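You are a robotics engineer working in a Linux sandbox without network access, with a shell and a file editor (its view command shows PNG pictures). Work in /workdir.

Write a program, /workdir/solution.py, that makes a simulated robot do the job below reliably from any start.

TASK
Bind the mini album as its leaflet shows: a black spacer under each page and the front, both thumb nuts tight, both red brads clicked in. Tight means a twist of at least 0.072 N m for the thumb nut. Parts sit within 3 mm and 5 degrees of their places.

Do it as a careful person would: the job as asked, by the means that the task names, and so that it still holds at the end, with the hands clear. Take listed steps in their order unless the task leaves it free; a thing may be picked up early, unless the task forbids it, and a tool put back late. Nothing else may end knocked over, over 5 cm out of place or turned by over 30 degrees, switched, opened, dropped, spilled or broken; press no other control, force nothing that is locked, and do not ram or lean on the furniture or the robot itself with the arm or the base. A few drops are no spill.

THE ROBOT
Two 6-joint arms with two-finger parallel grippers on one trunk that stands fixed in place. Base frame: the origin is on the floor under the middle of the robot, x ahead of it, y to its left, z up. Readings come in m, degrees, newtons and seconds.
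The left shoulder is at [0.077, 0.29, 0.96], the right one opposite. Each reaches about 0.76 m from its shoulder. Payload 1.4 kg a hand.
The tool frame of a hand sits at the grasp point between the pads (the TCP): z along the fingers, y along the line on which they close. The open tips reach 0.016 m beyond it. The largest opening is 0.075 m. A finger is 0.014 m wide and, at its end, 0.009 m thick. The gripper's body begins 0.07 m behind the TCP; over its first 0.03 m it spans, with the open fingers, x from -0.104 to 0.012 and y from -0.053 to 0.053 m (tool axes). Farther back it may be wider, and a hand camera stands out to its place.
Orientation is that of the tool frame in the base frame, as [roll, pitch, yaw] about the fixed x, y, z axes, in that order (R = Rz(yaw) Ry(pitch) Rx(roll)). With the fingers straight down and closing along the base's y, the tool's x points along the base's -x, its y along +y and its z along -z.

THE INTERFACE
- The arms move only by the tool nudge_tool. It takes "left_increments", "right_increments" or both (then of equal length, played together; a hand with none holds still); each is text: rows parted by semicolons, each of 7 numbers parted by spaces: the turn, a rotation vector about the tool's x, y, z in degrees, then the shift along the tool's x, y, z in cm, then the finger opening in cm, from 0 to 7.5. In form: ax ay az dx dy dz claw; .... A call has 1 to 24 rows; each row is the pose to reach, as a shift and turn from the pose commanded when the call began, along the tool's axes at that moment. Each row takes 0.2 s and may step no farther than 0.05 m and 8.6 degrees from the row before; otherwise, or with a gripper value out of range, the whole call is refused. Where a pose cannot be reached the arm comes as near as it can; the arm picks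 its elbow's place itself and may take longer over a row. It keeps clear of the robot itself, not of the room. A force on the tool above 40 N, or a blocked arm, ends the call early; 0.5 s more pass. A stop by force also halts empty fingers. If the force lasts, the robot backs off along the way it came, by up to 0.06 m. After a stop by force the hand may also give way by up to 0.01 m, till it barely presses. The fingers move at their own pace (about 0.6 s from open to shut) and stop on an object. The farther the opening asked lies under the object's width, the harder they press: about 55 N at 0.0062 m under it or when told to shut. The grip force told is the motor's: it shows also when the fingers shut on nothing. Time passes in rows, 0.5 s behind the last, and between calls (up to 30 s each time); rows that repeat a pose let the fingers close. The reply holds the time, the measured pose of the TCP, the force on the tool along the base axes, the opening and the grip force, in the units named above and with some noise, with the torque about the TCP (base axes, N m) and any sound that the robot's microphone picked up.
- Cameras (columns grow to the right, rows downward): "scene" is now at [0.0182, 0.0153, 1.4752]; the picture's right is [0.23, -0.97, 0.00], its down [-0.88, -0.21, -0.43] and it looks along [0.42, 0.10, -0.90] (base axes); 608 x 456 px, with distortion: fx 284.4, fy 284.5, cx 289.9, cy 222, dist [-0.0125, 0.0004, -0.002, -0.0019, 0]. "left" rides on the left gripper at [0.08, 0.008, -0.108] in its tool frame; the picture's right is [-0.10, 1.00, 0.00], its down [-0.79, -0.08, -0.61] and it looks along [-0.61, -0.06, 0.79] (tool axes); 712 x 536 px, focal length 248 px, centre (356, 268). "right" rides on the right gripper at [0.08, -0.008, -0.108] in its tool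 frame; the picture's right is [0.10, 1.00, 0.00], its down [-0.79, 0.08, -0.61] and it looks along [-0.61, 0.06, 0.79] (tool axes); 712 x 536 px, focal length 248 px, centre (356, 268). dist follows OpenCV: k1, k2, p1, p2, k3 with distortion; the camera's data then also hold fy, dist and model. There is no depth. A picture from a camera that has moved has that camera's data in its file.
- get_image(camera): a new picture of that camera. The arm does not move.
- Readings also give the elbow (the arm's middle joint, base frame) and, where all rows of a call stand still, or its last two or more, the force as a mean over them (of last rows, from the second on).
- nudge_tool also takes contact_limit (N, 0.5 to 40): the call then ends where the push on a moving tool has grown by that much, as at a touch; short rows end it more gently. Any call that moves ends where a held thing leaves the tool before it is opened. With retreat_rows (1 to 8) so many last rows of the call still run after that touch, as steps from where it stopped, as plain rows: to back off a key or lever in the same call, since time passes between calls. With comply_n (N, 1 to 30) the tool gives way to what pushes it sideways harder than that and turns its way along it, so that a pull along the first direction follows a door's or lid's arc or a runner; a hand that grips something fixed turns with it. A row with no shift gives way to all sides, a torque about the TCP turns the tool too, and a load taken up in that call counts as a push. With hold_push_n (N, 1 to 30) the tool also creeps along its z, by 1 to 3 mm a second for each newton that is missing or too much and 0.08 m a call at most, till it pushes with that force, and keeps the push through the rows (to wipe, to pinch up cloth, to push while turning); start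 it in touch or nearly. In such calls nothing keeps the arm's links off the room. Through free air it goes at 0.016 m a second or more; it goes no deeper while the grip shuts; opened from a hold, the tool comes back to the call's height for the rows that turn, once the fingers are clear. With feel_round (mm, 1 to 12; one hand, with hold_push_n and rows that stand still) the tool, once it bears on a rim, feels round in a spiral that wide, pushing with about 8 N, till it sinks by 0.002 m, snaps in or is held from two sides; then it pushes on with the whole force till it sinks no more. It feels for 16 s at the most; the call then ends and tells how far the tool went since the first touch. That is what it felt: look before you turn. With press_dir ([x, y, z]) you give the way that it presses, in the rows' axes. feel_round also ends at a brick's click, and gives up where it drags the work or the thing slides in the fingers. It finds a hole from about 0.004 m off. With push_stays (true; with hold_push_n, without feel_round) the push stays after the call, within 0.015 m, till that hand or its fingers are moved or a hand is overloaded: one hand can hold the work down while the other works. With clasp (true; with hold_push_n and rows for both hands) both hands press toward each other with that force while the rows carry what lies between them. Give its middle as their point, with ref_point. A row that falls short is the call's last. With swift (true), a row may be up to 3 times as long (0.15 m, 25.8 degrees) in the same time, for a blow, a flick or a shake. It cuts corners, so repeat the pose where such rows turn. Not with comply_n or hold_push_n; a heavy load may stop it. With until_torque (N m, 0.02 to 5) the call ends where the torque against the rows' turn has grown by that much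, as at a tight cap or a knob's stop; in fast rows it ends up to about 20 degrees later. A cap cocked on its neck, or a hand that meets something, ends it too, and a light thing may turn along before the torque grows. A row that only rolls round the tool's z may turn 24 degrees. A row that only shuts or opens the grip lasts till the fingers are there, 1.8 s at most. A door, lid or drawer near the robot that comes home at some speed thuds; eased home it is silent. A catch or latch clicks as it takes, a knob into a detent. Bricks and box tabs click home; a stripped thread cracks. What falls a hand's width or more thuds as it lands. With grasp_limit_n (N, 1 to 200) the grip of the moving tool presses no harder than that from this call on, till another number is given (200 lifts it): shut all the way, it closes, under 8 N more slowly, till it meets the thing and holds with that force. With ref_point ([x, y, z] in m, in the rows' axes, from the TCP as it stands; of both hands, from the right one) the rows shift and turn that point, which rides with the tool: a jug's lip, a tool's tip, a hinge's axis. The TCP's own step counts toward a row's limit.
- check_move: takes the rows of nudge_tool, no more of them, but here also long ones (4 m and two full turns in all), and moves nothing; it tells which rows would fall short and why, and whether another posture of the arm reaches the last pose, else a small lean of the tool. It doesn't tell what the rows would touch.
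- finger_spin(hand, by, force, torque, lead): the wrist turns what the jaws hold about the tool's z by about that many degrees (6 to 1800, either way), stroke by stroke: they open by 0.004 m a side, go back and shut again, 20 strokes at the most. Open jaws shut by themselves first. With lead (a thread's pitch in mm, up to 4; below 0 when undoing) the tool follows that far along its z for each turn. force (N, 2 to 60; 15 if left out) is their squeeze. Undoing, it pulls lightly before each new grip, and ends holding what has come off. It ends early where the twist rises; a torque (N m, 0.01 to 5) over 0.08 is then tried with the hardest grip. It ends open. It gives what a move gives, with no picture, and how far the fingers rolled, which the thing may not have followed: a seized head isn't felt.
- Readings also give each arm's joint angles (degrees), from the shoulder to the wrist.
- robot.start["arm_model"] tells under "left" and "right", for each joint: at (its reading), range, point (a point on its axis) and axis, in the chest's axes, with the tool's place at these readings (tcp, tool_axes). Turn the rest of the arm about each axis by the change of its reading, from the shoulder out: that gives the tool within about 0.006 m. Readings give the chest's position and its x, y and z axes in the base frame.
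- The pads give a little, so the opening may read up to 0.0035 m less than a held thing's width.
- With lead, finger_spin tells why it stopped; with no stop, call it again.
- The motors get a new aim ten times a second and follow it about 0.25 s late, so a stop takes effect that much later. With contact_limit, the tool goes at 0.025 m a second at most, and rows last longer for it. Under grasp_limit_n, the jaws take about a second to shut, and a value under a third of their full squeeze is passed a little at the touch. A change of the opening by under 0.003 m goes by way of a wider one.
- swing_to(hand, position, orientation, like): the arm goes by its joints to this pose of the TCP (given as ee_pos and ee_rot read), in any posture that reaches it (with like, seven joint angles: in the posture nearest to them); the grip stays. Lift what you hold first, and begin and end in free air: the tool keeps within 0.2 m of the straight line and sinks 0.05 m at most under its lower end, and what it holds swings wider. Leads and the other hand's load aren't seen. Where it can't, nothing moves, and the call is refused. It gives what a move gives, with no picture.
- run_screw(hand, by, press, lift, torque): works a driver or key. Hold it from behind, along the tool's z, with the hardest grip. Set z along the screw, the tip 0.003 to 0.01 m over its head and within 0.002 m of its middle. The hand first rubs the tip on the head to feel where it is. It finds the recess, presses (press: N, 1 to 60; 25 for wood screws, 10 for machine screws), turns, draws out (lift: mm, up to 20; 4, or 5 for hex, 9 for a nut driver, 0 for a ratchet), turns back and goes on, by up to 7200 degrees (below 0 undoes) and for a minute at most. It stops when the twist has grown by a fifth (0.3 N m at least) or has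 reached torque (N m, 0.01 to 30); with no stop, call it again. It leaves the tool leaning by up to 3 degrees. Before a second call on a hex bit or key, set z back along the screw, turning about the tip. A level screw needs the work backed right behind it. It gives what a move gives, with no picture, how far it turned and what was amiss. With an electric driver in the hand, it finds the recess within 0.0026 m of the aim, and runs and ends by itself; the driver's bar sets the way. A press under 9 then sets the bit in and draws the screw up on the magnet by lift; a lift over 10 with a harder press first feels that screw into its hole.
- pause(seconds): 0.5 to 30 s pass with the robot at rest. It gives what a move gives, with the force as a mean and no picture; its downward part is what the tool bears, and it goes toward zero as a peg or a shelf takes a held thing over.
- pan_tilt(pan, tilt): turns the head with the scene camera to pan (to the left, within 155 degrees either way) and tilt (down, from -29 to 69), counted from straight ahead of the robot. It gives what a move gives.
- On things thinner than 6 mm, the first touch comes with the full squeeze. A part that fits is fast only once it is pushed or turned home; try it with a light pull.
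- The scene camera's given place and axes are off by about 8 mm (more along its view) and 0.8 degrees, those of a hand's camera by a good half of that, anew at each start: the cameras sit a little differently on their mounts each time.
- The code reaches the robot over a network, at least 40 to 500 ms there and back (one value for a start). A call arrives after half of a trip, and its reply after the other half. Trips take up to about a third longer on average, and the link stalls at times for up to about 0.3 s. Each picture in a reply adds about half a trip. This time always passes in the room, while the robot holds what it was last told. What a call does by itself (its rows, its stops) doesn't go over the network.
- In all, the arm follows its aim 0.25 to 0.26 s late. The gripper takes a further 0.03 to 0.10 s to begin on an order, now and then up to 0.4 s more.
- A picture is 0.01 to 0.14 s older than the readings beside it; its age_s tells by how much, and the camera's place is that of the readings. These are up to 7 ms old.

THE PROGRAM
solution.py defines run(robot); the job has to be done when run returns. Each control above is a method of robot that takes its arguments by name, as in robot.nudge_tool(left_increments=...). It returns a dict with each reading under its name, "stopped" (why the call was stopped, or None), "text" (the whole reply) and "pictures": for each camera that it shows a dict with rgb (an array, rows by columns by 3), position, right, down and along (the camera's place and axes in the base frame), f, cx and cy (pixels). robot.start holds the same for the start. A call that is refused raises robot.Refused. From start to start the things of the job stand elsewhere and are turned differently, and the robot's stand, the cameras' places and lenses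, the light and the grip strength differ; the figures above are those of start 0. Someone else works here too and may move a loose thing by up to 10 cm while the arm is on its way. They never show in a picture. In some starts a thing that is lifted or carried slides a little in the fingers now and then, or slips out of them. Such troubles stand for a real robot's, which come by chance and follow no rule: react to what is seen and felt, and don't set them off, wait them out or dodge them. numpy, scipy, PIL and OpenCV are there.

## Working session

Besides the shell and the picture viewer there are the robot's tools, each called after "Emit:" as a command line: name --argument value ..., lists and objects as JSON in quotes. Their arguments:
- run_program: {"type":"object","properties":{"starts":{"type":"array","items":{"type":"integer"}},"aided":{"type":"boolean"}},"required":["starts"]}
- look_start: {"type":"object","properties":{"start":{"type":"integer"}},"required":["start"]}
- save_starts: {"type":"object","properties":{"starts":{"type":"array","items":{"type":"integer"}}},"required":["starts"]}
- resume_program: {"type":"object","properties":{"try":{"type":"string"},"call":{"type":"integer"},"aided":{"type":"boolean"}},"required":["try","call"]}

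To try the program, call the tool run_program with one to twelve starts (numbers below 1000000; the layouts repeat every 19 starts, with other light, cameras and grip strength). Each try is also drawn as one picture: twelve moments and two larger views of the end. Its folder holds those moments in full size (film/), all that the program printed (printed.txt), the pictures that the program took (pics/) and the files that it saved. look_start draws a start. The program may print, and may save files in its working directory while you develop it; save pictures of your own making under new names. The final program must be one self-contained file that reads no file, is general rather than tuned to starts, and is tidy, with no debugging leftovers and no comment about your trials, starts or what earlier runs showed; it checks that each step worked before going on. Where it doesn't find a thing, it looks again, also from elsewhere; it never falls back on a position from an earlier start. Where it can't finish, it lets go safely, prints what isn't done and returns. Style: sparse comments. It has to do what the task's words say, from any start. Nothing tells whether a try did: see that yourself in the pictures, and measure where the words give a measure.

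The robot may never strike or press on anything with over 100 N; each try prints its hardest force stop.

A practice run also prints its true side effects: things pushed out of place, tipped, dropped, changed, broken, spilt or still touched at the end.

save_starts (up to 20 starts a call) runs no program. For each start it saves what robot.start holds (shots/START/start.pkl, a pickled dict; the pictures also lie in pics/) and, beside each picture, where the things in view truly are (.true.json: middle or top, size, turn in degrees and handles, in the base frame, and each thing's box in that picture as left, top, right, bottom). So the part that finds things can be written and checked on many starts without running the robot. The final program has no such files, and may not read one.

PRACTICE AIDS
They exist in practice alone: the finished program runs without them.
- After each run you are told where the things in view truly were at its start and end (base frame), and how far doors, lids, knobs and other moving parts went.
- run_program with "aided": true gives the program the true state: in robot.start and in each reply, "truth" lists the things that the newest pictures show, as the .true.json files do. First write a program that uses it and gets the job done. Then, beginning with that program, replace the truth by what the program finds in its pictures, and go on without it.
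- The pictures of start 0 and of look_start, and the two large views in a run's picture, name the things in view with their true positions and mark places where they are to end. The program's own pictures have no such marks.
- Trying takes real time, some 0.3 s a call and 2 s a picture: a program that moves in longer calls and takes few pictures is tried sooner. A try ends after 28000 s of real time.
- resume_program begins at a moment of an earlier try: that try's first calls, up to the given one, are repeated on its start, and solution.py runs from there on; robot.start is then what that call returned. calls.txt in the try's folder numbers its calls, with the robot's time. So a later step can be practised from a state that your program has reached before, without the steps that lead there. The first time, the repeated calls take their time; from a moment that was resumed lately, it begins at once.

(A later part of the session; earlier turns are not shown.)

```bash
cd /workdir && cat src/d_task.py | head -270
```

```text
# ---------------------------------------------------------------- the job

PAGES = ('blue', 'red', 'cream', 'green')       # the leaflet's order, from the back up
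HALF_TURN = level((0, 0, 0), np.pi)
BITE = 4.5 * MM                                 # how far the fingertips reach below a sheet's top face
SHOULDER = 7 * MM                               # where a post widens, from its tip
GOOD = .72                                      # share of an outline that has to be found
THREAD = 6 * 360 * DEG                          # how far a nut turns from where it takes hold
TIGHT = .155                                    # N m at the wrist, of which about .06 is friction
REACH = 103 * DEG                               # how far the wrist rolls either way on a nut


def lowest(hand):
    return apply(hand, np.array(box(-6, 6, 0, 0, TIP, TIP)) * MM)[:, 2].min()


def grip_pose(ahead, heading, tilt, height):
    """The hand in a thing's frame, its fingertips so far ahead of the middle and reaching down to a height."""
    hand = hand_pose((0, 0, 0), heading, tilt)
    tips = apply(hand, (0, 0, TIP * MM))
    return moved(hand, (ahead * np.cos(heading) - tips[0], ahead * np.sin(heading) - tips[1], height - lowest(hand)))


class Part:
    def __init__(self, name, shapes, width, height):
        self.name, self.shapes, self.width = name, shapes, width * MM
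        self.height = height * MM               # of its frame over the table, as it is laid out
        self.opening = min(self.width + 18 * MM, OPEN)
        self.T = self.fell = None
        self.barred, self.refuted = [], []


class Sheet(Part):
    """A flat part that goes on the posts."""

    def __init__(self, name, shapes, width, thickness):
        super().__init__(name, shapes, width, 13 + thickness)
        self.thickness = thickness * MM
        self.strip = name == 'spacer'
        self.holes = np.array([(s * HOLE_X, 0 if self.strip else HOLE_Y, -thickness) for s in (-1, 1)]) * MM

    def grips(self, _):
        """Ways to hold it clear of the rails it lies on, each with its cost."""
        for heading in (0, np.pi):
            for tilt in (15, 20, 25, 30, 35) if self.strip else (-28, -22, -15, -10, 0, 10, 15, 20, 25, 30):
                for offset in (0,) if self.strip else (0, -12, 12, -48, 48, 55):
                    cost = abs(tilt - 10) * .4 + abs(offset) * .4 + 8 * (offset > 20) + 35 * (tilt < -15)
                    yield cost, grip_pose(offset * MM, heading, tilt * DEG, -BITE)


class Knob(Part):
    """A nut or a brad; its frame is in the middle of the face that it stands on."""

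    def __init__(self, name, shapes, width, height, place, clear):
        super().__init__(name, shapes, width, height)
        self.place, self.clear = np.array(place) * MM, clear * MM
        self.doubt, self.upright, self.arm, self.turned = None, False, None, 0.0

    def put(self, T, across, up):
        self.T, self.doubt = level(T[:3, 3], 0), np.diag([across, across, up]) ** 2

    def grips(self, bearing):
        for tilt in (0,) if self.upright else (0, 15, 20, 25, 30, 35, 40, 44, 47, 50, 52):
            for aside in (REACH / DEG - 4,) if self.upright else (0, -20, 20):
                ahead = 3 * MM if tilt else 0
                yield tilt * .5 + abs(aside) * .1, grip_pose(ahead, bearing + aside * DEG, tilt * DEG, self.clear)


class Job:
    def __init__(self, robot):
        self.robot = robot
        self.arms = [Arm(robot, 'right'), Arm(robot, 'left')]
        self.album = self.table = self.block = None
        self.height = 0.0
        self.todo, self.done, self.vacant = [], [], []
        for name in PAGES + ('front',):
            shapes, thickness = (front_model(), COVER) if name == 'front' else (page_model(name), CARD)
            self.todo += [Sheet('spacer', spacer_model(), 16, STRIP), Sheet(name, shapes, 2 * HALF_WIDTH, thickness)]
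        self.todo += [Knob('nut', nut_model(), 18, 0, (s * HOLE_X, HOLE_Y), 3) for s in (-1, 1)]
        self.todo += [Knob('brad', brad_model(), 14.4, BLOCK, (s * BRAD_X, BRAD_Y), 2.2) for s in (-1, 1)]

    def left(self, name):
        return [part for part in self.todo if part.name == name]

    def seat(self, part):
        """A part's place on the album as it now stands."""
        if isinstance(part, Knob):
            return pose((*part.place, self.height))
        return pose((0, HOLE_Y * MM - part.holes[0, 1], self.height + part.thickness))

    def album_model(self):
        sheets = [part for part in self.done if isinstance(part, Sheet)]
        knobs = [part for part in self.done if isinstance(part, Knob)]
        holder, *back = back_model()
        closed = len(sheets) == 2 * len(PAGES) + 2
        model = [holder._replace(weight=.5 if closed else 1), *back]
        if len(sheets) > 2:
            model[1:] = [s._replace(side=0) for s in back]
        for sheet in sheets[:-2]:
            model += placed([sheet.shapes[0]._replace(side=0)], sheet.seat)
        for sheet in sheets[-2:]:
            model += placed(sheet.shapes, sheet.seat, 1 if sheet.name == 'front' else .2)
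        capped = sum(part.name == 'nut' and part.arm is not None for part in self.done + self.todo)
        model += posts(self.height / MM)[capped:]
        return model + [s for knob in knobs for s in placed(knob.shapes, knob.seat, .5)]

    # ------------------------------------------------------------ getting about

    def travel(self, arm, target, within=4 * MM):
        safe = self.album[2, 3] + (68 + 12 * (self.height > 28 * MM)) * MM
        if apart(arm.tool(), target) > 30 * MM or norm(turn_of(inv(arm.tool()) @ target)) > 15 * DEG:
            arm.rise(safe)
            high = above(target, max(safe - target[2, 3], 0))
            arm.go(target if arm.solve(high) is None else high, 12 * MM)
        if arm.miss(target) > within:
            arm.go(target, within)

    def hover(self, arm, spot, heading, tilt):
        """Takes up a viewpoint, or the nearest one that the arm reaches."""
        inward = np.r_[arm.points[0, :2] - spot[:2], 0]
        poses = (hand_pose(spot + share * inward, heading, tilt) for share in np.arange(0, .4, .03))
        target = next((T for T in poses if arm.ease(T) > 7), None)
        if target is not None:
            self.travel(arm, target, 12 * MM)
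        return arm.look(self.table)

    def park(self, arm):
        if not arm.parked:
            if self.album is not None:
                arm.rise(self.album[2, 3] + 110 * MM)
            aside = arm.chest @ hand_pose((.25, .37 if arm.side == 'left' else -.37, .04), 0)
            arm.go(arm.actual(arm.solve(aside, model=arm.nominal)), 20 * MM)
            arm.parked = True

    def use(self, arm):
        for other in self.arms:
            if other is not arm:
                self.park(other)
        arm.parked = False

    def plan(self, part, start, goals):
        """The cheapest way to carry a part from start to one of the goals: cost, arm, grip and goal."""
        def ease(T):
            return min(arm.ease(above(T @ grip, h), part.opening) for h in (0, 55 * MM))

        best = None
        options = [(cost + 6 * arm.parked, arm, grip) for arm in self.arms for cost, grip in part.grips(arm.bearing(start))]
        for cost, arm, grip in sorted(options, key=lambda option: option[0]):
            if best and cost + 4 > best[0]:
                break
            first = ease(start)
            if first < 3 or any(arm is other and np.allclose(start @ grip, T, atol=.03) for other, T in part.barred):
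                continue
            for goal in goals:
                room = min(first, ease(goal))
                if room > 3 and (best is None or cost + 200 / room < best[0]):
                    best = cost + 200 / room, arm, grip, goal
        return best

    # ------------------------------------------------------------ finding things

    def overview(self):
        for arm in self.arms:
            self.park(arm)
        picture = self.robot.get_image(camera='scene')['pictures']['scene']
        view = View(picture, camera_of(picture))
        view.hide([shape(box(0, PLATE_EDGE / MM, -400, 400, PLATE_TOP / MM, PLATE_TOP / MM), 'black')], self.arms[0].chest, 3)
        for arm in self.arms:
            view.hide([shape(box(-110, 110, -70, 70, -250, 20), 'black')], arm.tool())
        return view

    def find_album(self):
        middle = self.arms[0].chest[:3, 3] + (.42, 0, -.2)
        for pan in (None, 0, -25, 25):
            if pan is not None:
                self.robot.pan_tilt(pan=pan, tilt=62)
            view = self.overview().balance(middle, .25)
            starts = [search(view, back_model(), middle + (0, 0, z), .22, ALL_ROUND[::2], step=3 * MM)[0][1] for z in (-.04, 0, .04)]
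            found = best_of(fit(view, back_model(), T @ flip, spread(15, 30, .3, 5), (5, 4, 3, 3, 2, 1.5))
                            for T in starts for flip in (np.eye(4), HALF_TURN))
            if found.score > .5:
                self.album = level(found.T[:3, 3], yaw_of(found.T))
                self.table = self.album[2, 3] - HOLDER_DEPTH * MM
                view.balance(self.album[:3, 3], .25)
                for name in ('front',) + PAGES + ('spacer', 'brad', 'nut'):
                    self.survey(view, name, self.album[:2, 3], .45, .05)
                return
        raise Trouble('the album is not in view')

    def survey(self, view, name, middle, radius, least, on_album=False):
        """Looks for the missing parts of a name in a view, on the table or else on the album."""
        missing = [part for part in self.left(name) if part.T is None]
        if not missing:
            return
        if not on_album:
            view.hide(self.album_model(), self.album)
        for part in self.todo:
            if part.T is not None and not part.name == name == 'brad':
                view.hide(part.shapes[:1], part.T)
        shapes, count = (block_model(len(self.left(name))), 1) if name == 'brad' else (missing[0].shapes, len(missing))
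        height = self.album[2, 3] + self.height + PANEL * MM if on_album else self.table + missing[0].height
        places = spot(view, shapes, np.r_[middle, height], radius, count + 3)
        places = [(merit * .4 ** sum(apart(T, R) < 35 * MM for R in missing[0].refuted), T) for merit, T in places]
        places = sorted(places, key=lambda place: -place[0])[:count]
        places = [T for merit, T in places if merit > max(least, .55 * places[0][0])]
        if name == 'brad' and places:
            self.set_block(places[0], 8 * MM)
        for part, T in zip(missing * (name != 'brad'), sorted(places, key=lambda T: -T[0, 3])):
            if isinstance(part, Knob):
                part.put(T, 10 * MM, 3 * MM)
            else:
                part.T = level(T[:3, 3], yaw_of(T))

    def set_block(self, T, doubt):
        """Places the brads' block, and with it the brads: the nearer one first."""
        self.block = level(T[:3, 3], yaw_of(T))
        brads = self.left('brad')
        places = [self.block @ pose((x * MM, 0, 0)) for x in (-BLOCK_X, BLOCK_X)[:len(brads)]]
        for brad, place in zip(brads, sorted(places, key=lambda T: norm(T[:2, 3] - self.arms[0].points[0, :2]))):
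            brad.put(place, doubt, doubt / 2)

    def scan(self, part, middle, radius, on_album=False):
        """Looks for a missing part round a place, with the camera of the nearer hand if it gets there."""
        if part.T is not None:
            return
        for arm in sorted(self.arms, key=lambda arm: norm(middle - arm.points[0, :2])):
            bearing = arm.bearing(level((*middle, 0), 0))
            place = np.r_[middle - .09 * np.array([np.cos(bearing), np.sin(bearing)]), self.table + .16]
            try:
                self.use(arm)
                arm.claw = OPEN
                view = self.hover(arm, place, bearing, 25 * DEG)
            except Trouble as trouble:
                print(trouble)
                continue
            self.survey(view, part.name, middle, radius, .15, on_album)
            return

    def find(self, part):
        """Looks for a missing part where it fell or lay, on the album, and then all over the table."""
        album = self.album[:2, 3]
        if part.fell is not None:
            self.scan(part, part.fell, .14)
            if norm(part.fell - album) < .15 and part.name != 'brad':
                self.scan(part, album, .09, True)
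        for middle in np.linspace(part.refuted[-1][:2, 3], album, 3) if part.refuted else ():
            self.scan(part, middle, .14)
        if part.T is None and len(part.refuted) < 4:
            self.survey(self.overview().balance(self.album[:3, 3], .25), part.name, album, .42, .05)
        for shift in ((.2, -.1), (0, -.2), (.1, .1), (-.1, .15), (-.05, .28), (-.13, -.1)):
            self.scan(part, album + shift, .16)

    def lose(self, part):
        part.refuted.append(part.T)
        part.T = None

    # ------------------------------------------------------------ measuring

    def calibrate(self, arm):
        """Views of the album from several sides tell the arm's errors."""
        def match(view, flip, shift):
            found = measure(view, self.album_model(), moved(self.album @ flip, shift), 50 * MM)
            for lift in (18, -18, 36, -36):
                if found.score < GOOD + .1:
                    guess = moved(self.album @ flip, shift + (0, 0, lift * MM))
                    found = best_of([found, measure(view, self.album_model(), guess, 50 * MM)])
            return settle(view, self.album_model(), found)
```

```bash
cd /workdir && cat src/d_task.py | tail -n +271
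```

```text
        self.use(arm)
        arm.claw = OPEN
        bearing = arm.bearing(self.album)
        views = []
        for ahead, aside, height, turn, tilt in ((0, 0, 120, 0, 0), (-20, 40, 90, 75, 15), (60, 0, 95, 0, 25),
                                                 (-20, -40, 90, -75, 15), (-40, 0, 85, 0, 0)):
            place = apply(level(self.album[:3, 3], bearing), np.array([ahead, aside, height]) * MM)
            views.append(self.hover(arm, place, bearing + turn * DEG, tilt * DEG))
        flips = (np.eye(4),) if any(a.calibrated for a in self.arms) else (np.eye(4), HALF_TURN)
        first = best_of(match(views[0], flip, np.zeros(3)) for flip in flips)
        shift = (first.T - self.album)[:3, 3] * (first.score > GOOD)
        if first.score > GOOD + .15:
            flips = [flip for flip in flips if abs(wrap(yaw_of(first.T) - yaw_of(self.album @ flip))) < 90 * DEG]
        trials = [[match(view, flip, shift) for view in views] for flip in flips]
        side = int(np.argmax([sum(f.score for f in fits) for fits in trials]))
        good = [(view, found) for view, found in zip(views, trials[side]) if found.score > GOOD]
        if len(good) < 3 or not arm.seat_camera(views):
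            return
        self.album = self.album @ flips[side]
        for view, found in good:
            arm.forget(0)
            arm.learn(view, found, self.album)
        arm.calibrated, arm.grey = True, np.median([view.grey for view in views], axis=0)

    def sight_album(self, arm, view):
        model = self.album_model()
        found = settle(view, model, fit(view, model, self.album, spread(3, 3, .3, .4), (7, 5, 4, 3, 2, 1.5)))
        if found.score < GOOD and found.seen > 200:
            found = best_of([found, settle(view, model, measure(view, model, self.album, 15 * MM, 4))])
        good = found.score > GOOD - .1 and (found.seen > 200 or norm((found.T - self.album)[:3, 3]) < 4 * MM)
        if good:
            arm.learn(view, found, self.album)
        return good

    def recognise(self, view, shapes, guess, tries):
        """The true pose of a long part near the guess, sought within growing radii, turns and other heights."""
        for radius, turn, lift in tries:
            flips = (np.eye(4), HALF_TURN) if radius else (np.eye(4),)
            found = best_of(measure(view, shapes, above(guess @ flip, lift * MM), radius * MM, turn) for flip in flips)
            if found.score > GOOD and found.seen > 80 and agreement(view, shapes, found.T) > .6:
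                return settle(view, shapes, found).T
        return None

    def sight(self, arm, sheet, tries):
        view = arm.look(self.table)
        if self.height and apart(sheet.T, self.album) > 70 * MM:
            view.hide(self.album_model(), self.album)
        found = self.recognise(view, sheet.shapes, sheet.T, tries)
        if found is not None:
            flipped = sheet.strip and abs(wrap(yaw_of(found) - yaw_of(sheet.T))) > 90 * DEG
            sheet.T = found @ HALF_TURN if flipped else found
        return found is not None

    def sight_held(self, arm, part):
        """Measures how the part sits in the fingers, and gives the view with the part masked."""
        view = arm.look(self.table)
        if abs(arm.width - part.width) > 5 * MM:
            raise Trouble('the %s is not in the fingers' % part.name)
        guess = arm.tool() @ arm.held
        if isinstance(part, Knob):
            sunk, _ = lock_on(view, part.shapes, guess, upward(-7 * MM, 3 * MM))
            found = fit(view, part.shapes, sunk, spread(.1, 1, .3, .1), (3, 2, 1.5))
            slip = found.T[2, 3] - guess[2, 3]
            if abs(slip) > MM:
                arm.held = inv(arm.tool()) @ above(guess, slip)
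        else:
            found = measure(view, part.shapes, guess)
            for x, angle in ((0, 6), (0, -6), (6, 0), (-6, 0), (0, 14), (0, -14), (12, 0), (-12, 0)):
                if found.score < GOOD + .05:
                    found = best_of([found, measure(view, part.shapes, guess @ pose((x * MM, 0, 0), (0, angle * DEG, 0)))])
            if found.score < GOOD - .1:
                raise Trouble('the %s is not seen in the fingers' % part.name)
            arm.held = inv(arm.tool()) @ found.T
        view.hide(part.shapes, found.T)
        return view

    def check(self, arm, part):
        return self.sight_album(arm, self.sight_held(arm, part))

    # ------------------------------------------------------------ handling

    def reach(self, arm, target, across, below, over):
        def there():
            off = (arm.tool() - target)[:3, 3]
            return norm(off[:2]) < across and -below < off[2] < over

        arm.go(target, tries=8, until=there)
        arm.relax()

    def seize(self, arm, part, target=None):
        """Shuts the fingers on a part, anew if the hand has crept up or down from its target meanwhile."""
        for again in range(4):
            if again:
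                arm.grip(part.opening)
                self.reach(arm, target, 1.5 * MM, MM, MM)
            arm.grip(0, 50)
            if abs(arm.width - part.width) > 4 * MM:
                arm.grip(part.opening)
                return False
            if target is None or abs((arm.tool() - target)[2, 3]) < 2.2 * MM:
                break
        arm.held = inv(arm.tool()) @ part.T
        arm.held[1, 3] = 0
        return True

    def lift(self, arm):
        arm.go(above(arm.tool(), 12 * MM), tries=1, pace=8 * MM)

    def let_go(self, arm, part):
        if part.name != 'nut' or part.arm is None:
            arm.relax()
        arm.grip(part.width + 9 * MM)
        arm.held = None
        arm.go(above(arm.tool(), 25 * MM), tries=1, pace=12 * MM)

    def lay_down(self, arm, part, goal):
        self.travel(arm, above(goal @ inv(arm.held), 12 * MM))
        self.sight_held(arm, part)
        self.reach(arm, goal @ inv(arm.held), 2 * MM, 2 * MM, MM)
        self.let_go(arm, part)
        part.T = goal

    def feel(self, arm, contact, attempt, swing, force, ease_off=True):
        """One try at feeling a thing in; each attempt sways in another way."""
        sway = self.album[:3, :2].T[::1 if attempt % 2 else -1] * swing * (1, .7, 1.25)[attempt % 3]
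        arm.feel(contact, sway, force, attempt * np.array([2.4, 3.9]), ease_off)

    # ------------------------------------------------------------ the sheets

    def take(self, arm, sheet, grip):
        """Picks a sheet up; False if it does not lie as it was thought to."""
        self.use(arm)
        arm.claw = sheet.opening
        self.travel(arm, above(sheet.T @ grip, 45 * MM))
        before = sheet.T
        if not self.sight(arm, sheet, ((22, 12, 0), (22, 12, -14), (130, 90, 0), (130, 90, -14))):
            self.lose(sheet)
            return False
        if apart(before, sheet.T) > 30 * MM or abs(wrap(yaw_of(before) - yaw_of(sheet.T))) > 15 * DEG:
            return False
        arm.go(above(sheet.T @ grip, 14 * MM), 2 * MM, tries=2)
        before = sheet.T
        if not self.sight(arm, sheet, ((0, 0, 0), (12, 8, 0))) or apart(before, sheet.T) > 8 * MM:
            return False
        if sheet.T[2, 3] < self.table + 8 * MM or sheet.fell is not None:
            self.reach(arm, above(sheet.T @ grip, BITE), 2.5 * MM, 2 * MM, 2 * MM)
            arm.press(above(sheet.T @ grip, BITE - sheet.thickness), 1.5)
            return self.seize(arm, sheet)
        self.reach(arm, sheet.T @ grip, 2.5 * MM, 1.5 * MM, MM)
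        return self.seize(arm, sheet, sheet.T @ grip)

    def hole_offsets(self, arm, sheet):
        """From the posts' tips to the underside of the holes."""
        holes = apply(inv(self.album) @ arm.tool() @ arm.held, sheet.holes)
        return holes[np.argsort(holes[:, 0])] - np.array([(s * HOLE_X, HOLE_Y, POST) for s in (-1, 1)]) * MM

    def thread(self, arm, sheet, goal):
        """Lowers a sheet over the posts' tips, past their shoulders and down to the stack."""
        def hand(depth, aside=0.0):
            return moved(goal, self.album[:3, :3] @ (0, aside, POST * MM - self.height - depth)) @ inv(arm.held)

        if apart(sheet.T, goal) > 4 * MM:
            self.travel(arm, hand(-14 * MM, (-12 if sheet.strip else -22) * MM))
            self.check(arm, sheet)
            arm.go(hand(-4 * MM), tries=1, pace=15 * MM)
        self.check(arm, sheet)
        floor = self.album[2, 3] + self.height + (PANEL * MM if sheet.strip else 0) + 1.2 * MM
        trim, force, deepest = np.zeros(3), 2.2, -1.0
        for attempt in range(30):
            off = self.hole_offsets(arm, sheet)
            depth, astray = -off[:, 2].mean(), norm(off[:, :2], axis=1).max() > 4.5 * MM
            bottom = min(POST * MM - self.height, lowest(hand(0)) - floor)
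            if depth > deepest + 2 * MM:
                force, deepest = 2.2, depth
            elif arm.reply[arm.side + '_wrist_force'][2] < 4:
                force = min(force + .7, 4 if depth < .8 * MM else 6)
            if astray and off[:, 2].min() < MM:
                arm.go(above(arm.tool(), 5 * MM - off[:, 2].min()), tries=1, pace=8 * MM)
            elif depth < .8 * MM:
                trim -= .4 * self.album[:3, :2] @ off[:, :2].mean(0) * (attempt > 0 and depth > -3 * MM)
                self.feel(arm, moved(hand(-MM), np.clip(trim, -2 * MM, 2 * MM)), attempt, 2.5 * MM, force)
            elif depth < min(SHOULDER + 2.3 * MM, bottom):
                self.feel(arm, hand(np.clip(SHOULDER, depth, depth + 4 * MM)), attempt, 2.5 * MM, force, depth < SHOULDER + MM)
            elif depth < bottom - 2.5 * MM:
                arm.press(hand(bottom), .3 * (attempt > 6), 10)
            else:
                return self.let_go(arm, sheet)
            self.check(arm, sheet)
        raise Trouble('the %s does not go down the posts' % sheet.name)

    def seated(self, arm, sheet, goal):
        """Sees whether a sheet that was let go lies in its place."""
        view = arm.look(self.table)
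        found = fit(view, sheet.shapes, goal, spread(1, 3, 2, .5), (8, 6, 4, 3, 2, 1.5))
        for lift, angle in ((6, 0), (4, 5), (4, -5), (14, 0), (POST - SHOULDER / MM - self.height / MM, 0)):
            if found.score < GOOD + .1:
                guess = above(goal, lift * MM) @ pose(turn=(0, angle * DEG, 0))
                other = fit(view, sheet.shapes, guess, spread(1, 5, 3, .5), (8, 6, 4, 3, 2, 1.5))
                found = other if other.score > found.score + .08 else found
        relative = inv(view.camera) @ found.T
        view.hide(sheet.shapes, found.T)
        self.sight_album(arm, view)
        sheet.T = view.camera @ relative
        gap = apply(inv(goal) @ sheet.T, sheet.holes)[:, 2].max() + sheet.thickness
        return found.score < GOOD or gap < (3.2 if sheet.name == 'front' else 4.5) * MM

    def bind(self, sheet):
        seat = self.album @ self.seat(sheet)
        goals = [seat, seat @ HALF_TURN] if sheet.strip else [seat]
        hanging = apart(sheet.T, seat) < 4 * MM
        if hanging:
            goals = [min(goals, key=lambda T: abs(wrap(yaw_of(T) - yaw_of(sheet.T))))]
        way = self.plan(sheet, sheet.T, goals)
        direct = way is not None
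        if not direct or way[0] > 50:
            stops = [T @ flip for T in self.vacant if .05 < apart(T, sheet.T) < .15 for flip in (np.eye(4), HALF_TURN)]
            onward = [self.plan(sheet, T, goals) for T in stops]
            detour = self.plan(sheet, sheet.T, [T for T, then in zip(stops, onward) if then and then[0] < 50])
            if detour:
                way, direct = detour, False
        if way is None:
            self.lose(sheet)
            raise Trouble('the %s lies out of reach' % sheet.name)
        _, arm, grip, goal = way
        try:
            if not self.take(arm, sheet, grip):
                return False
        except Trouble:
            sheet.barred.append((arm, sheet.T @ grip))
            raise
        sheet.fell = None
        if not hanging:
            self.lift(arm)
        if not direct:
            self.lay_down(arm, sheet, goal)
            return False
        if not sheet.strip and not hanging:
            self.vacant.append(sheet.T)
        self.thread(arm, sheet, goal)
        return self.seated(arm, sheet, goal)
```

```bash
cd /workdir && cat src/e_knobs.py
```

```text
    # ------------------------------------------------------------ nuts and brads

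    def look_past(self, arm, knob):
        """A view that shows a knob on the album, with the arm's errors checked against the album."""
        view = arm.look(self.table)
        hidden = view.hidden.copy()
        view.hide(knob.shapes, knob.T, 5)
        self.sight_album(arm, view)
        view.hidden = hidden
        return view

    def sight_knob(self, arm, knob, radius=0.0):
        """Refines a knob's place by one more view; a view tells its direction well and its distance poorly."""
        on_album = apart(knob.T, self.album) < 60 * MM
        view = self.look_past(arm, knob) if on_album else arm.look(self.table)
        if not on_album:
            view.hide(self.album_model(), self.album)
        if knob.name == 'brad' and radius and not on_album:
            tries = ((25, 12, 0), (25, 12, -10), (25, 12, 10), (120, 90, 0))
            block = self.recognise(view, block_model(len(self.left('brad'))), self.block, tries)
            if block is None:
                return False
            self.set_block(block, 2 * MM)
        elif radius:
            knob.T, _ = lock_on(view, knob.shapes, knob.T, sideways(radius))
        if on_album:
            guess, share = lock_on(view, knob.shapes, knob.T, sideways(6 * MM))
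            found = fit(view, knob.shapes, guess, spread(2, .1, .3, .1), (3, 3, 2, 1.5))
        else:
            found, share = gauge(view, knob.shapes, knob.T)
        if found.score < .5 or share < .35:
            return False
        ray = found.T[:3, 3] + (0, 0, 6 * MM) - view.camera[:3, 3]
        noise = np.outer(ray, ray) * (.018 if found.score > .8 else .04) ** 2 + np.eye(3) * (.3 * MM) ** 2
        doubt = knob.doubt + np.diag([1, 1, 0] if on_album else [.4, .4, .4]) ** 2 * MM ** 2
        gain = doubt @ inv(doubt + noise)
        knob.T, knob.doubt = moved(knob.T, gain @ (found.T - knob.T)[:3, 3]), doubt - gain @ doubt
        return True

    def take_knob(self, arm, knob, grip):
        self.use(arm)
        arm.claw = knob.opening
        knob.put(knob.T, 10 * MM, (.1 if knob.upright else 5) * MM)
        for height, radius in ((45, 28), (18, 0), (7, 0))[knob.upright:]:
            self.travel(arm, above(knob.T @ grip, height * MM))
            before = knob.T
            if not self.sight_knob(arm, knob, radius * MM):
                self.lose(knob)
                return False
            if apart(before, knob.T) > 30 * MM or arm.ease(knob.T @ grip, knob.opening) < 0:
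                return False
        self.reach(arm, knob.T @ grip, 1.2 * MM, MM, MM)
        self.sight_knob(arm, knob)
        if arm.miss(knob.T @ grip) > 1.6 * MM:
            self.reach(arm, knob.T @ grip, 1.2 * MM, MM, MM)
        return self.seize(arm, knob, knob.T @ grip)

    def tow(self, arm, brad, other):
        """Draws the block nearer by the brad in the fingers, if the other one stands too far out."""
        bearing = arm.bearing(other.T)
        inward = -np.array([np.cos(bearing), np.sin(bearing), 0])
        hand = other.T @ grip_pose(3 * MM, bearing, 47 * DEG, other.clear)
        for shift in np.arange(0, 45, 5) * MM:
            if min(arm.ease(moved(hand, shift * inward + (0, 0, h)), other.opening) for h in (0, 55 * MM)) > 3:
                break
        if shift > 10 * MM:
            before = arm.tool()
            arm.play([before] * 4 + between(before, moved(before, shift * inward), 16), np.r_[1, 2, np.full(18, 3)])
            arm.relax()
            way = (arm.tool() - before)[:3, 3] * (1, 1, 0)
            self.block, brad.T, other.T = (moved(T, way) for T in (self.block, brad.T, other.T))

    def fetch(self, knob, place):
        """Picks a knob up so that it can be set on a place; gives the arm and the knob's pose there."""
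        way = self.plan(knob, knob.T, [level(place[:3, 3], turn * DEG) for turn in (0, 30, -30)])
        if way is None:
            way = self.plan(knob, moved(knob.T, (-20 * MM, 0, 0)), [level(place[:3, 3], 0)])
        if way is None:
            self.lose(knob)
            raise Trouble('the %s lies out of reach' % knob.name)
        _, arm, grip, goal = way
        try:
            if not self.take_knob(arm, knob, grip):
                return None
        except Trouble:
            if arm.held is None:
                self.lose(knob)
            raise
        if knob.name == 'brad' and len(self.left('brad')) > 1:
            other = self.left('brad')[1]
            self.tow(arm, knob, other)
            if apart(self.block @ pose((-BLOCK_X * MM, 0, 0)), other.T) > BLOCK_X * MM:
                self.block = self.block @ HALF_TURN
        self.lift(arm)
        return arm, goal

    def offset(self, arm, goal):
        return (arm.tool() @ arm.held - goal)[:3, 3]

    def enter(self, arm, knob, goal, rim, swing):
        """Feels a knob onto its post or into its hole; it is in when it lies clearly lower than when set beside."""
        beside = moved(goal, -5.5 * MM * np.sign(knob.place[0]) * self.album[:3, 0])
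        self.travel(arm, above(beside, rim + 10 * MM) @ inv(arm.held))
        self.check(arm, knob)
        arm.go(above(beside, rim + 3 * MM) @ inv(arm.held), tries=1)
        arm.clicked = False
        arm.press(above(beside, rim) @ inv(arm.held), 2.6)
        self.check(arm, knob)
        ahead = (arm.tool() @ (-1, 0, 1, 0))[:3] * (1, 1, 0)
        top, sunk, trim, caught = arm.read[2, 3], 0.0, np.zeros(3), False
        for attempt, aside in enumerate((0, 0, 1.5, -1.5, 0, 3, -3) * 2):
            aside = aside * MM * ahead / norm(ahead)
            contact = moved(goal @ inv(arm.held), trim + aside * (not caught))
            contact[2, 3] = arm.tool()[2, 3] + sunk * (not caught)
            self.feel(arm, contact, attempt, swing, 2.4, not caught)
            self.check(arm, knob)
            off = self.offset(arm, goal) * (1, 1, 0)
            top = max(top, arm.read[2, 3])
            sunk = top - arm.read[2, 3]
            if arm.clicked or sunk > 2.1 * MM and norm(off) < 4 * MM:
                return
            caught = sunk > .9 * MM and not caught
            trim = np.clip(trim - .5 * (off - aside) * (not caught), -4 * MM, 4 * MM)
        raise Trouble('the %s does not find its way in' % knob.name)

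    def start_nut(self, nut):
        """Sets a nut on its post with the fingers upright; gives the arm, which still holds it."""
        label = self.album @ pose((.4 * nut.place[0], -7 * MM, self.height))
        nut.upright = bool(apart(nut.T, label) < 25 * MM)
        got = self.fetch(nut, label)
        if not got:
            return None
        arm, goal = got
        if not nut.upright or arm.width > nut.width - .4 * MM:
            self.travel(arm, above(goal, 12 * MM) @ inv(arm.held))
            self.check(arm, nut)
            arm.go(above(goal, 3 * MM) @ inv(arm.held), 1.5 * MM)
            self.check(arm, nut)
            arm.press(goal @ inv(arm.held), 1, 6)
            nut.put(level(np.r_[(arm.tool() @ arm.held)[:2, 3], label[2, 3]], 0), 2 * MM, .1 * MM)
            self.let_go(arm, nut)
            return None
        seat = self.album @ self.seat(nut)
        heading = yaw_of(inv(arm.held)) + np.pi
        goal = level(seat[:3, 3], arm.bearing(seat) + REACH - heading)
        self.enter(arm, nut, goal, self.album[2, 3] + POST * MM - seat[2, 3], 2 * MM)
        return arm

    def post(self, arm, seat, heading):
        """A nut's seat, turned to a heading that counts from the arm's bearing."""
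        return level(seat[:3, 3], arm.bearing(seat) + heading)

    def heading(self, arm, seat):
        return wrap(yaw_of(arm.tool()) + np.pi - arm.bearing(seat))

    def turn(self, arm, nut, seat, angle, rows, trim, force=1.3):
        """Turns the nut in the fingers clockwise, bearing down on it; tells by how much the wrist stays behind."""
        begin = self.heading(arm, seat)
        grip = inv(self.post(arm, seat, begin)) @ arm.tool()
        angle = min(angle, begin + REACH)
        speeds = np.r_[0, .4, .8, np.ones(rows - 5), .6, .2]
        path = [moved(self.post(arm, seat, begin - t * angle) @ grip, t * trim) for t in np.cumsum(speeds) / speeds.sum()]
        try:
            arm.play(path, force, swift=True)
        finally:
            nut.turned += begin - self.heading(arm, seat)
        trim[:2] += .6 * (arm.tool() - path[-1])[:2, 3].clip(-3 * MM, 3 * MM)
        trim[:2] = trim[:2].clip(-4 * MM, 4 * MM)
        return self.heading(arm, seat) - begin + angle

    def tighten(self, arm, nut, seat):
        """A stroke in short steps with a firm grip; True as soon as the nut withstands the wrist."""
        arm.grip(0, 42)
        tight = False
        while not tight and self.heading(arm, seat) > 8 * DEG - REACH:
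            behind = self.turn(arm, nut, seat, 18 * DEG, 7, np.zeros(3), 4)
            torque = arm.reply[arm.side + '_wrist_torque'][2]
            tight = torque > TIGHT - .015 and torque + behind * STIFFNESS[5] > 2 * TIGHT
        arm.play([arm.tool()] * 4, 1.3)
        return tight

    def turn_back(self, arm, nut, seat, trim):
        """Rolls the open fingers back round the nut, and tells how high it stands."""
        begin = self.heading(arm, seat)
        speeds = np.r_[.3, np.ones(10), .5, .15]
        heights = np.r_[np.full(10, 8), 7, 6, 5.5] * MM
        arm.play([moved(self.post(arm, seat, begin + t * (REACH - begin)) @ grip_pose(0, 0, 0, h), t * trim)
                  for t, h in zip(np.cumsum(speeds) / speeds.sum(), heights)], swift=True)
        height = self.knob_height(arm, nut, seat)
        target = self.post(arm, seat, REACH) @ grip_pose(0, 0, 0, 5.5 * MM)
        off = (arm.tool() - target)[:3, 3]
        trim -= .3 * off.clip(-3 * MM, 3 * MM)
        if norm(off[:2]) > 2 * MM or abs(off[2]) > 2.5 * MM:
            self.reach(arm, target, 2 * MM, 2.5 * MM, 2.5 * MM)
        return height

    def knob_height(self, arm, knob, seat):
        """How far a knob at its place stands over the front; None if it is not there."""
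        view = self.look_past(arm, knob)
        guess, share = lock_on(view, knob.shapes, seat, upward(-2 * MM, 11 * MM))
        found = fit(view, knob.shapes, guess, spread(.15, 1, .3, .1), (3, 2, 1.5))
        if share < .6:
            return None
        knob.T = above(seat, found.T[2, 3] - seat[2, 3])
        return knob.T[2, 3] - seat[2, 3]

    def screw_on(self, nut):
        seat = self.album @ self.seat(nut)
        forth, back = np.zeros((2, 3))
        if nut.arm is None:
            arm = nut.arm = self.start_nut(nut)
            if not arm:
                return False
            nut.T, nut.turned = above(seat, self.offset(arm, seat)[2]), 0.0
            arm.held = None
            self.turn(arm, nut, seat, 2 * REACH, 22, forth)
        else:
            arm = nut.arm
            self.use(arm)
            self.travel(arm, self.post(arm, seat, REACH) @ grip_pose(0, 0, 0, 25 * MM))
            self.knob_height(arm, nut, seat)
        for _ in range(18):
            arm.grip(nut.opening)
            if self.turn_back(arm, nut, seat, back) is None:
                nut.arm = None
                self.lose(nut)
                raise Trouble('the nut is not on its post')
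            if nut.turned < THREAD - 2 * REACH - 30 * DEG:
                arm.grip(0, 14)
                self.turn(arm, nut, seat, 2 * REACH, 20, forth)
            elif self.tighten(arm, nut, seat):
                self.let_go(arm, nut)
                height = self.knob_height(arm, nut, seat)
                return nut.turned > THREAD - 90 * DEG or height is not None and height < 2.5 * MM
        raise Trouble('the nut does not get tight')

    def push_home(self, arm, brad, seat):
        """Presses on a brad that stands in its hole, with the shut fingertips."""
        top = self.post(arm, seat, 0) @ grip_pose(0, 0, 0, BRAD_HEIGHT * MM)
        self.use(arm)
        arm.grip(0, 10)
        self.travel(arm, above(top, 18 * MM))
        if self.knob_height(arm, brad, seat) is None:
            brad.arm = None
            self.lose(brad)
            raise Trouble('the brad is not in its hole')
        self.reach(arm, above(top, 6 * MM), 1.5 * MM, 2 * MM, 2 * MM)
        for force in (5, 9):
            if not arm.clicked:
                arm.press(top, force)
        arm.relax()
        arm.go(above(top, 18 * MM), tries=1, pace=12 * MM)
        height = self.knob_height(arm, brad, seat)
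        return arm.clicked or height is not None and height < 2 * MM

    def click_in(self, brad):
        seat = self.album @ self.seat(brad)
        if brad.arm is None:
            got = self.fetch(brad, seat)
            if not got:
                return False
            arm, goal = got
            self.enter(arm, brad, goal, PIN * MM, 2.5 * MM)
            brad.arm = arm
            brad.put(seat, .3 * MM, 2 * MM)
            for force in (3, 5.5):
                if not arm.clicked:
                    arm.press(goal @ inv(arm.held), force)
            self.let_go(arm, brad)
        return brad.arm.clicked or self.push_home(brad.arm, brad, seat)

    # ------------------------------------------------------------ the whole

    def recover(self, part):
        """Puts back what is still in the fingers, and lifts the hands clear."""
        for arm in self.arms:
            if arm.held is not None and apart(part.T, self.album @ self.seat(part)) < 4 * MM:
                self.let_go(arm, part)
            elif arm.held is not None and abs(arm.width - part.width) > 5 * MM:
                part.T, part.fell, arm.held = None, (arm.tool() @ arm.held)[:2, 3], None
            elif arm.held is not None:
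                arm.rise(self.album[2, 3] + 68 * MM)
                self.lay_down(arm, part, part.T)
            elif not arm.parked:
                arm.grip(part.opening)
            if not arm.parked:
                arm.rise(self.album[2, 3] + 80 * MM)

    def fit_part(self, part):
        step = dict(nut=self.screw_on, brad=self.click_in).get(part.name, self.bind)
        for _ in range(12):
            try:
                if part.T is None:
                    self.find(part)
                if part.T is not None and step(part):
                    return
            except Trouble as trouble:
                print(trouble)
                try:
                    self.recover(part)
                except Trouble as trouble:
                    print(trouble)
        raise Trouble('the %s is not fitted' % part.name)

    def work(self):
        self.find_album()
        for arm in reversed(self.arms):
            for _ in range(3):
                try:
                    if not arm.calibrated:
                        self.calibrate(arm)
                except Trouble as trouble:
                    print(trouble)
            if not arm.calibrated:
                raise Trouble('the %s camera does not make out the album' % arm.side)
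        while self.todo:
            part = self.todo[0]
            self.fit_part(part)
            part.seat = self.seat(part)
            self.height += part.thickness if isinstance(part, Sheet) else 0
            self.done.append(self.todo.pop(0))

    def withdraw(self):
        """Opens the fingers and takes the hands away."""
        for arm in self.arms:
            for _ in range(3):
                try:
                    if arm.held is not None:
                        self.let_go(arm, self.todo[0])
                    self.park(arm)
                except Trouble as trouble:
                    print(trouble)


def run(robot):
    job = Job(robot)
    try:
        job.work()
    except Trouble as trouble:
        print(trouble)
    job.withdraw()
    print('Not done: ' + ', '.join(part.name for part in job.todo) if job.todo else 'The album is bound.')
```

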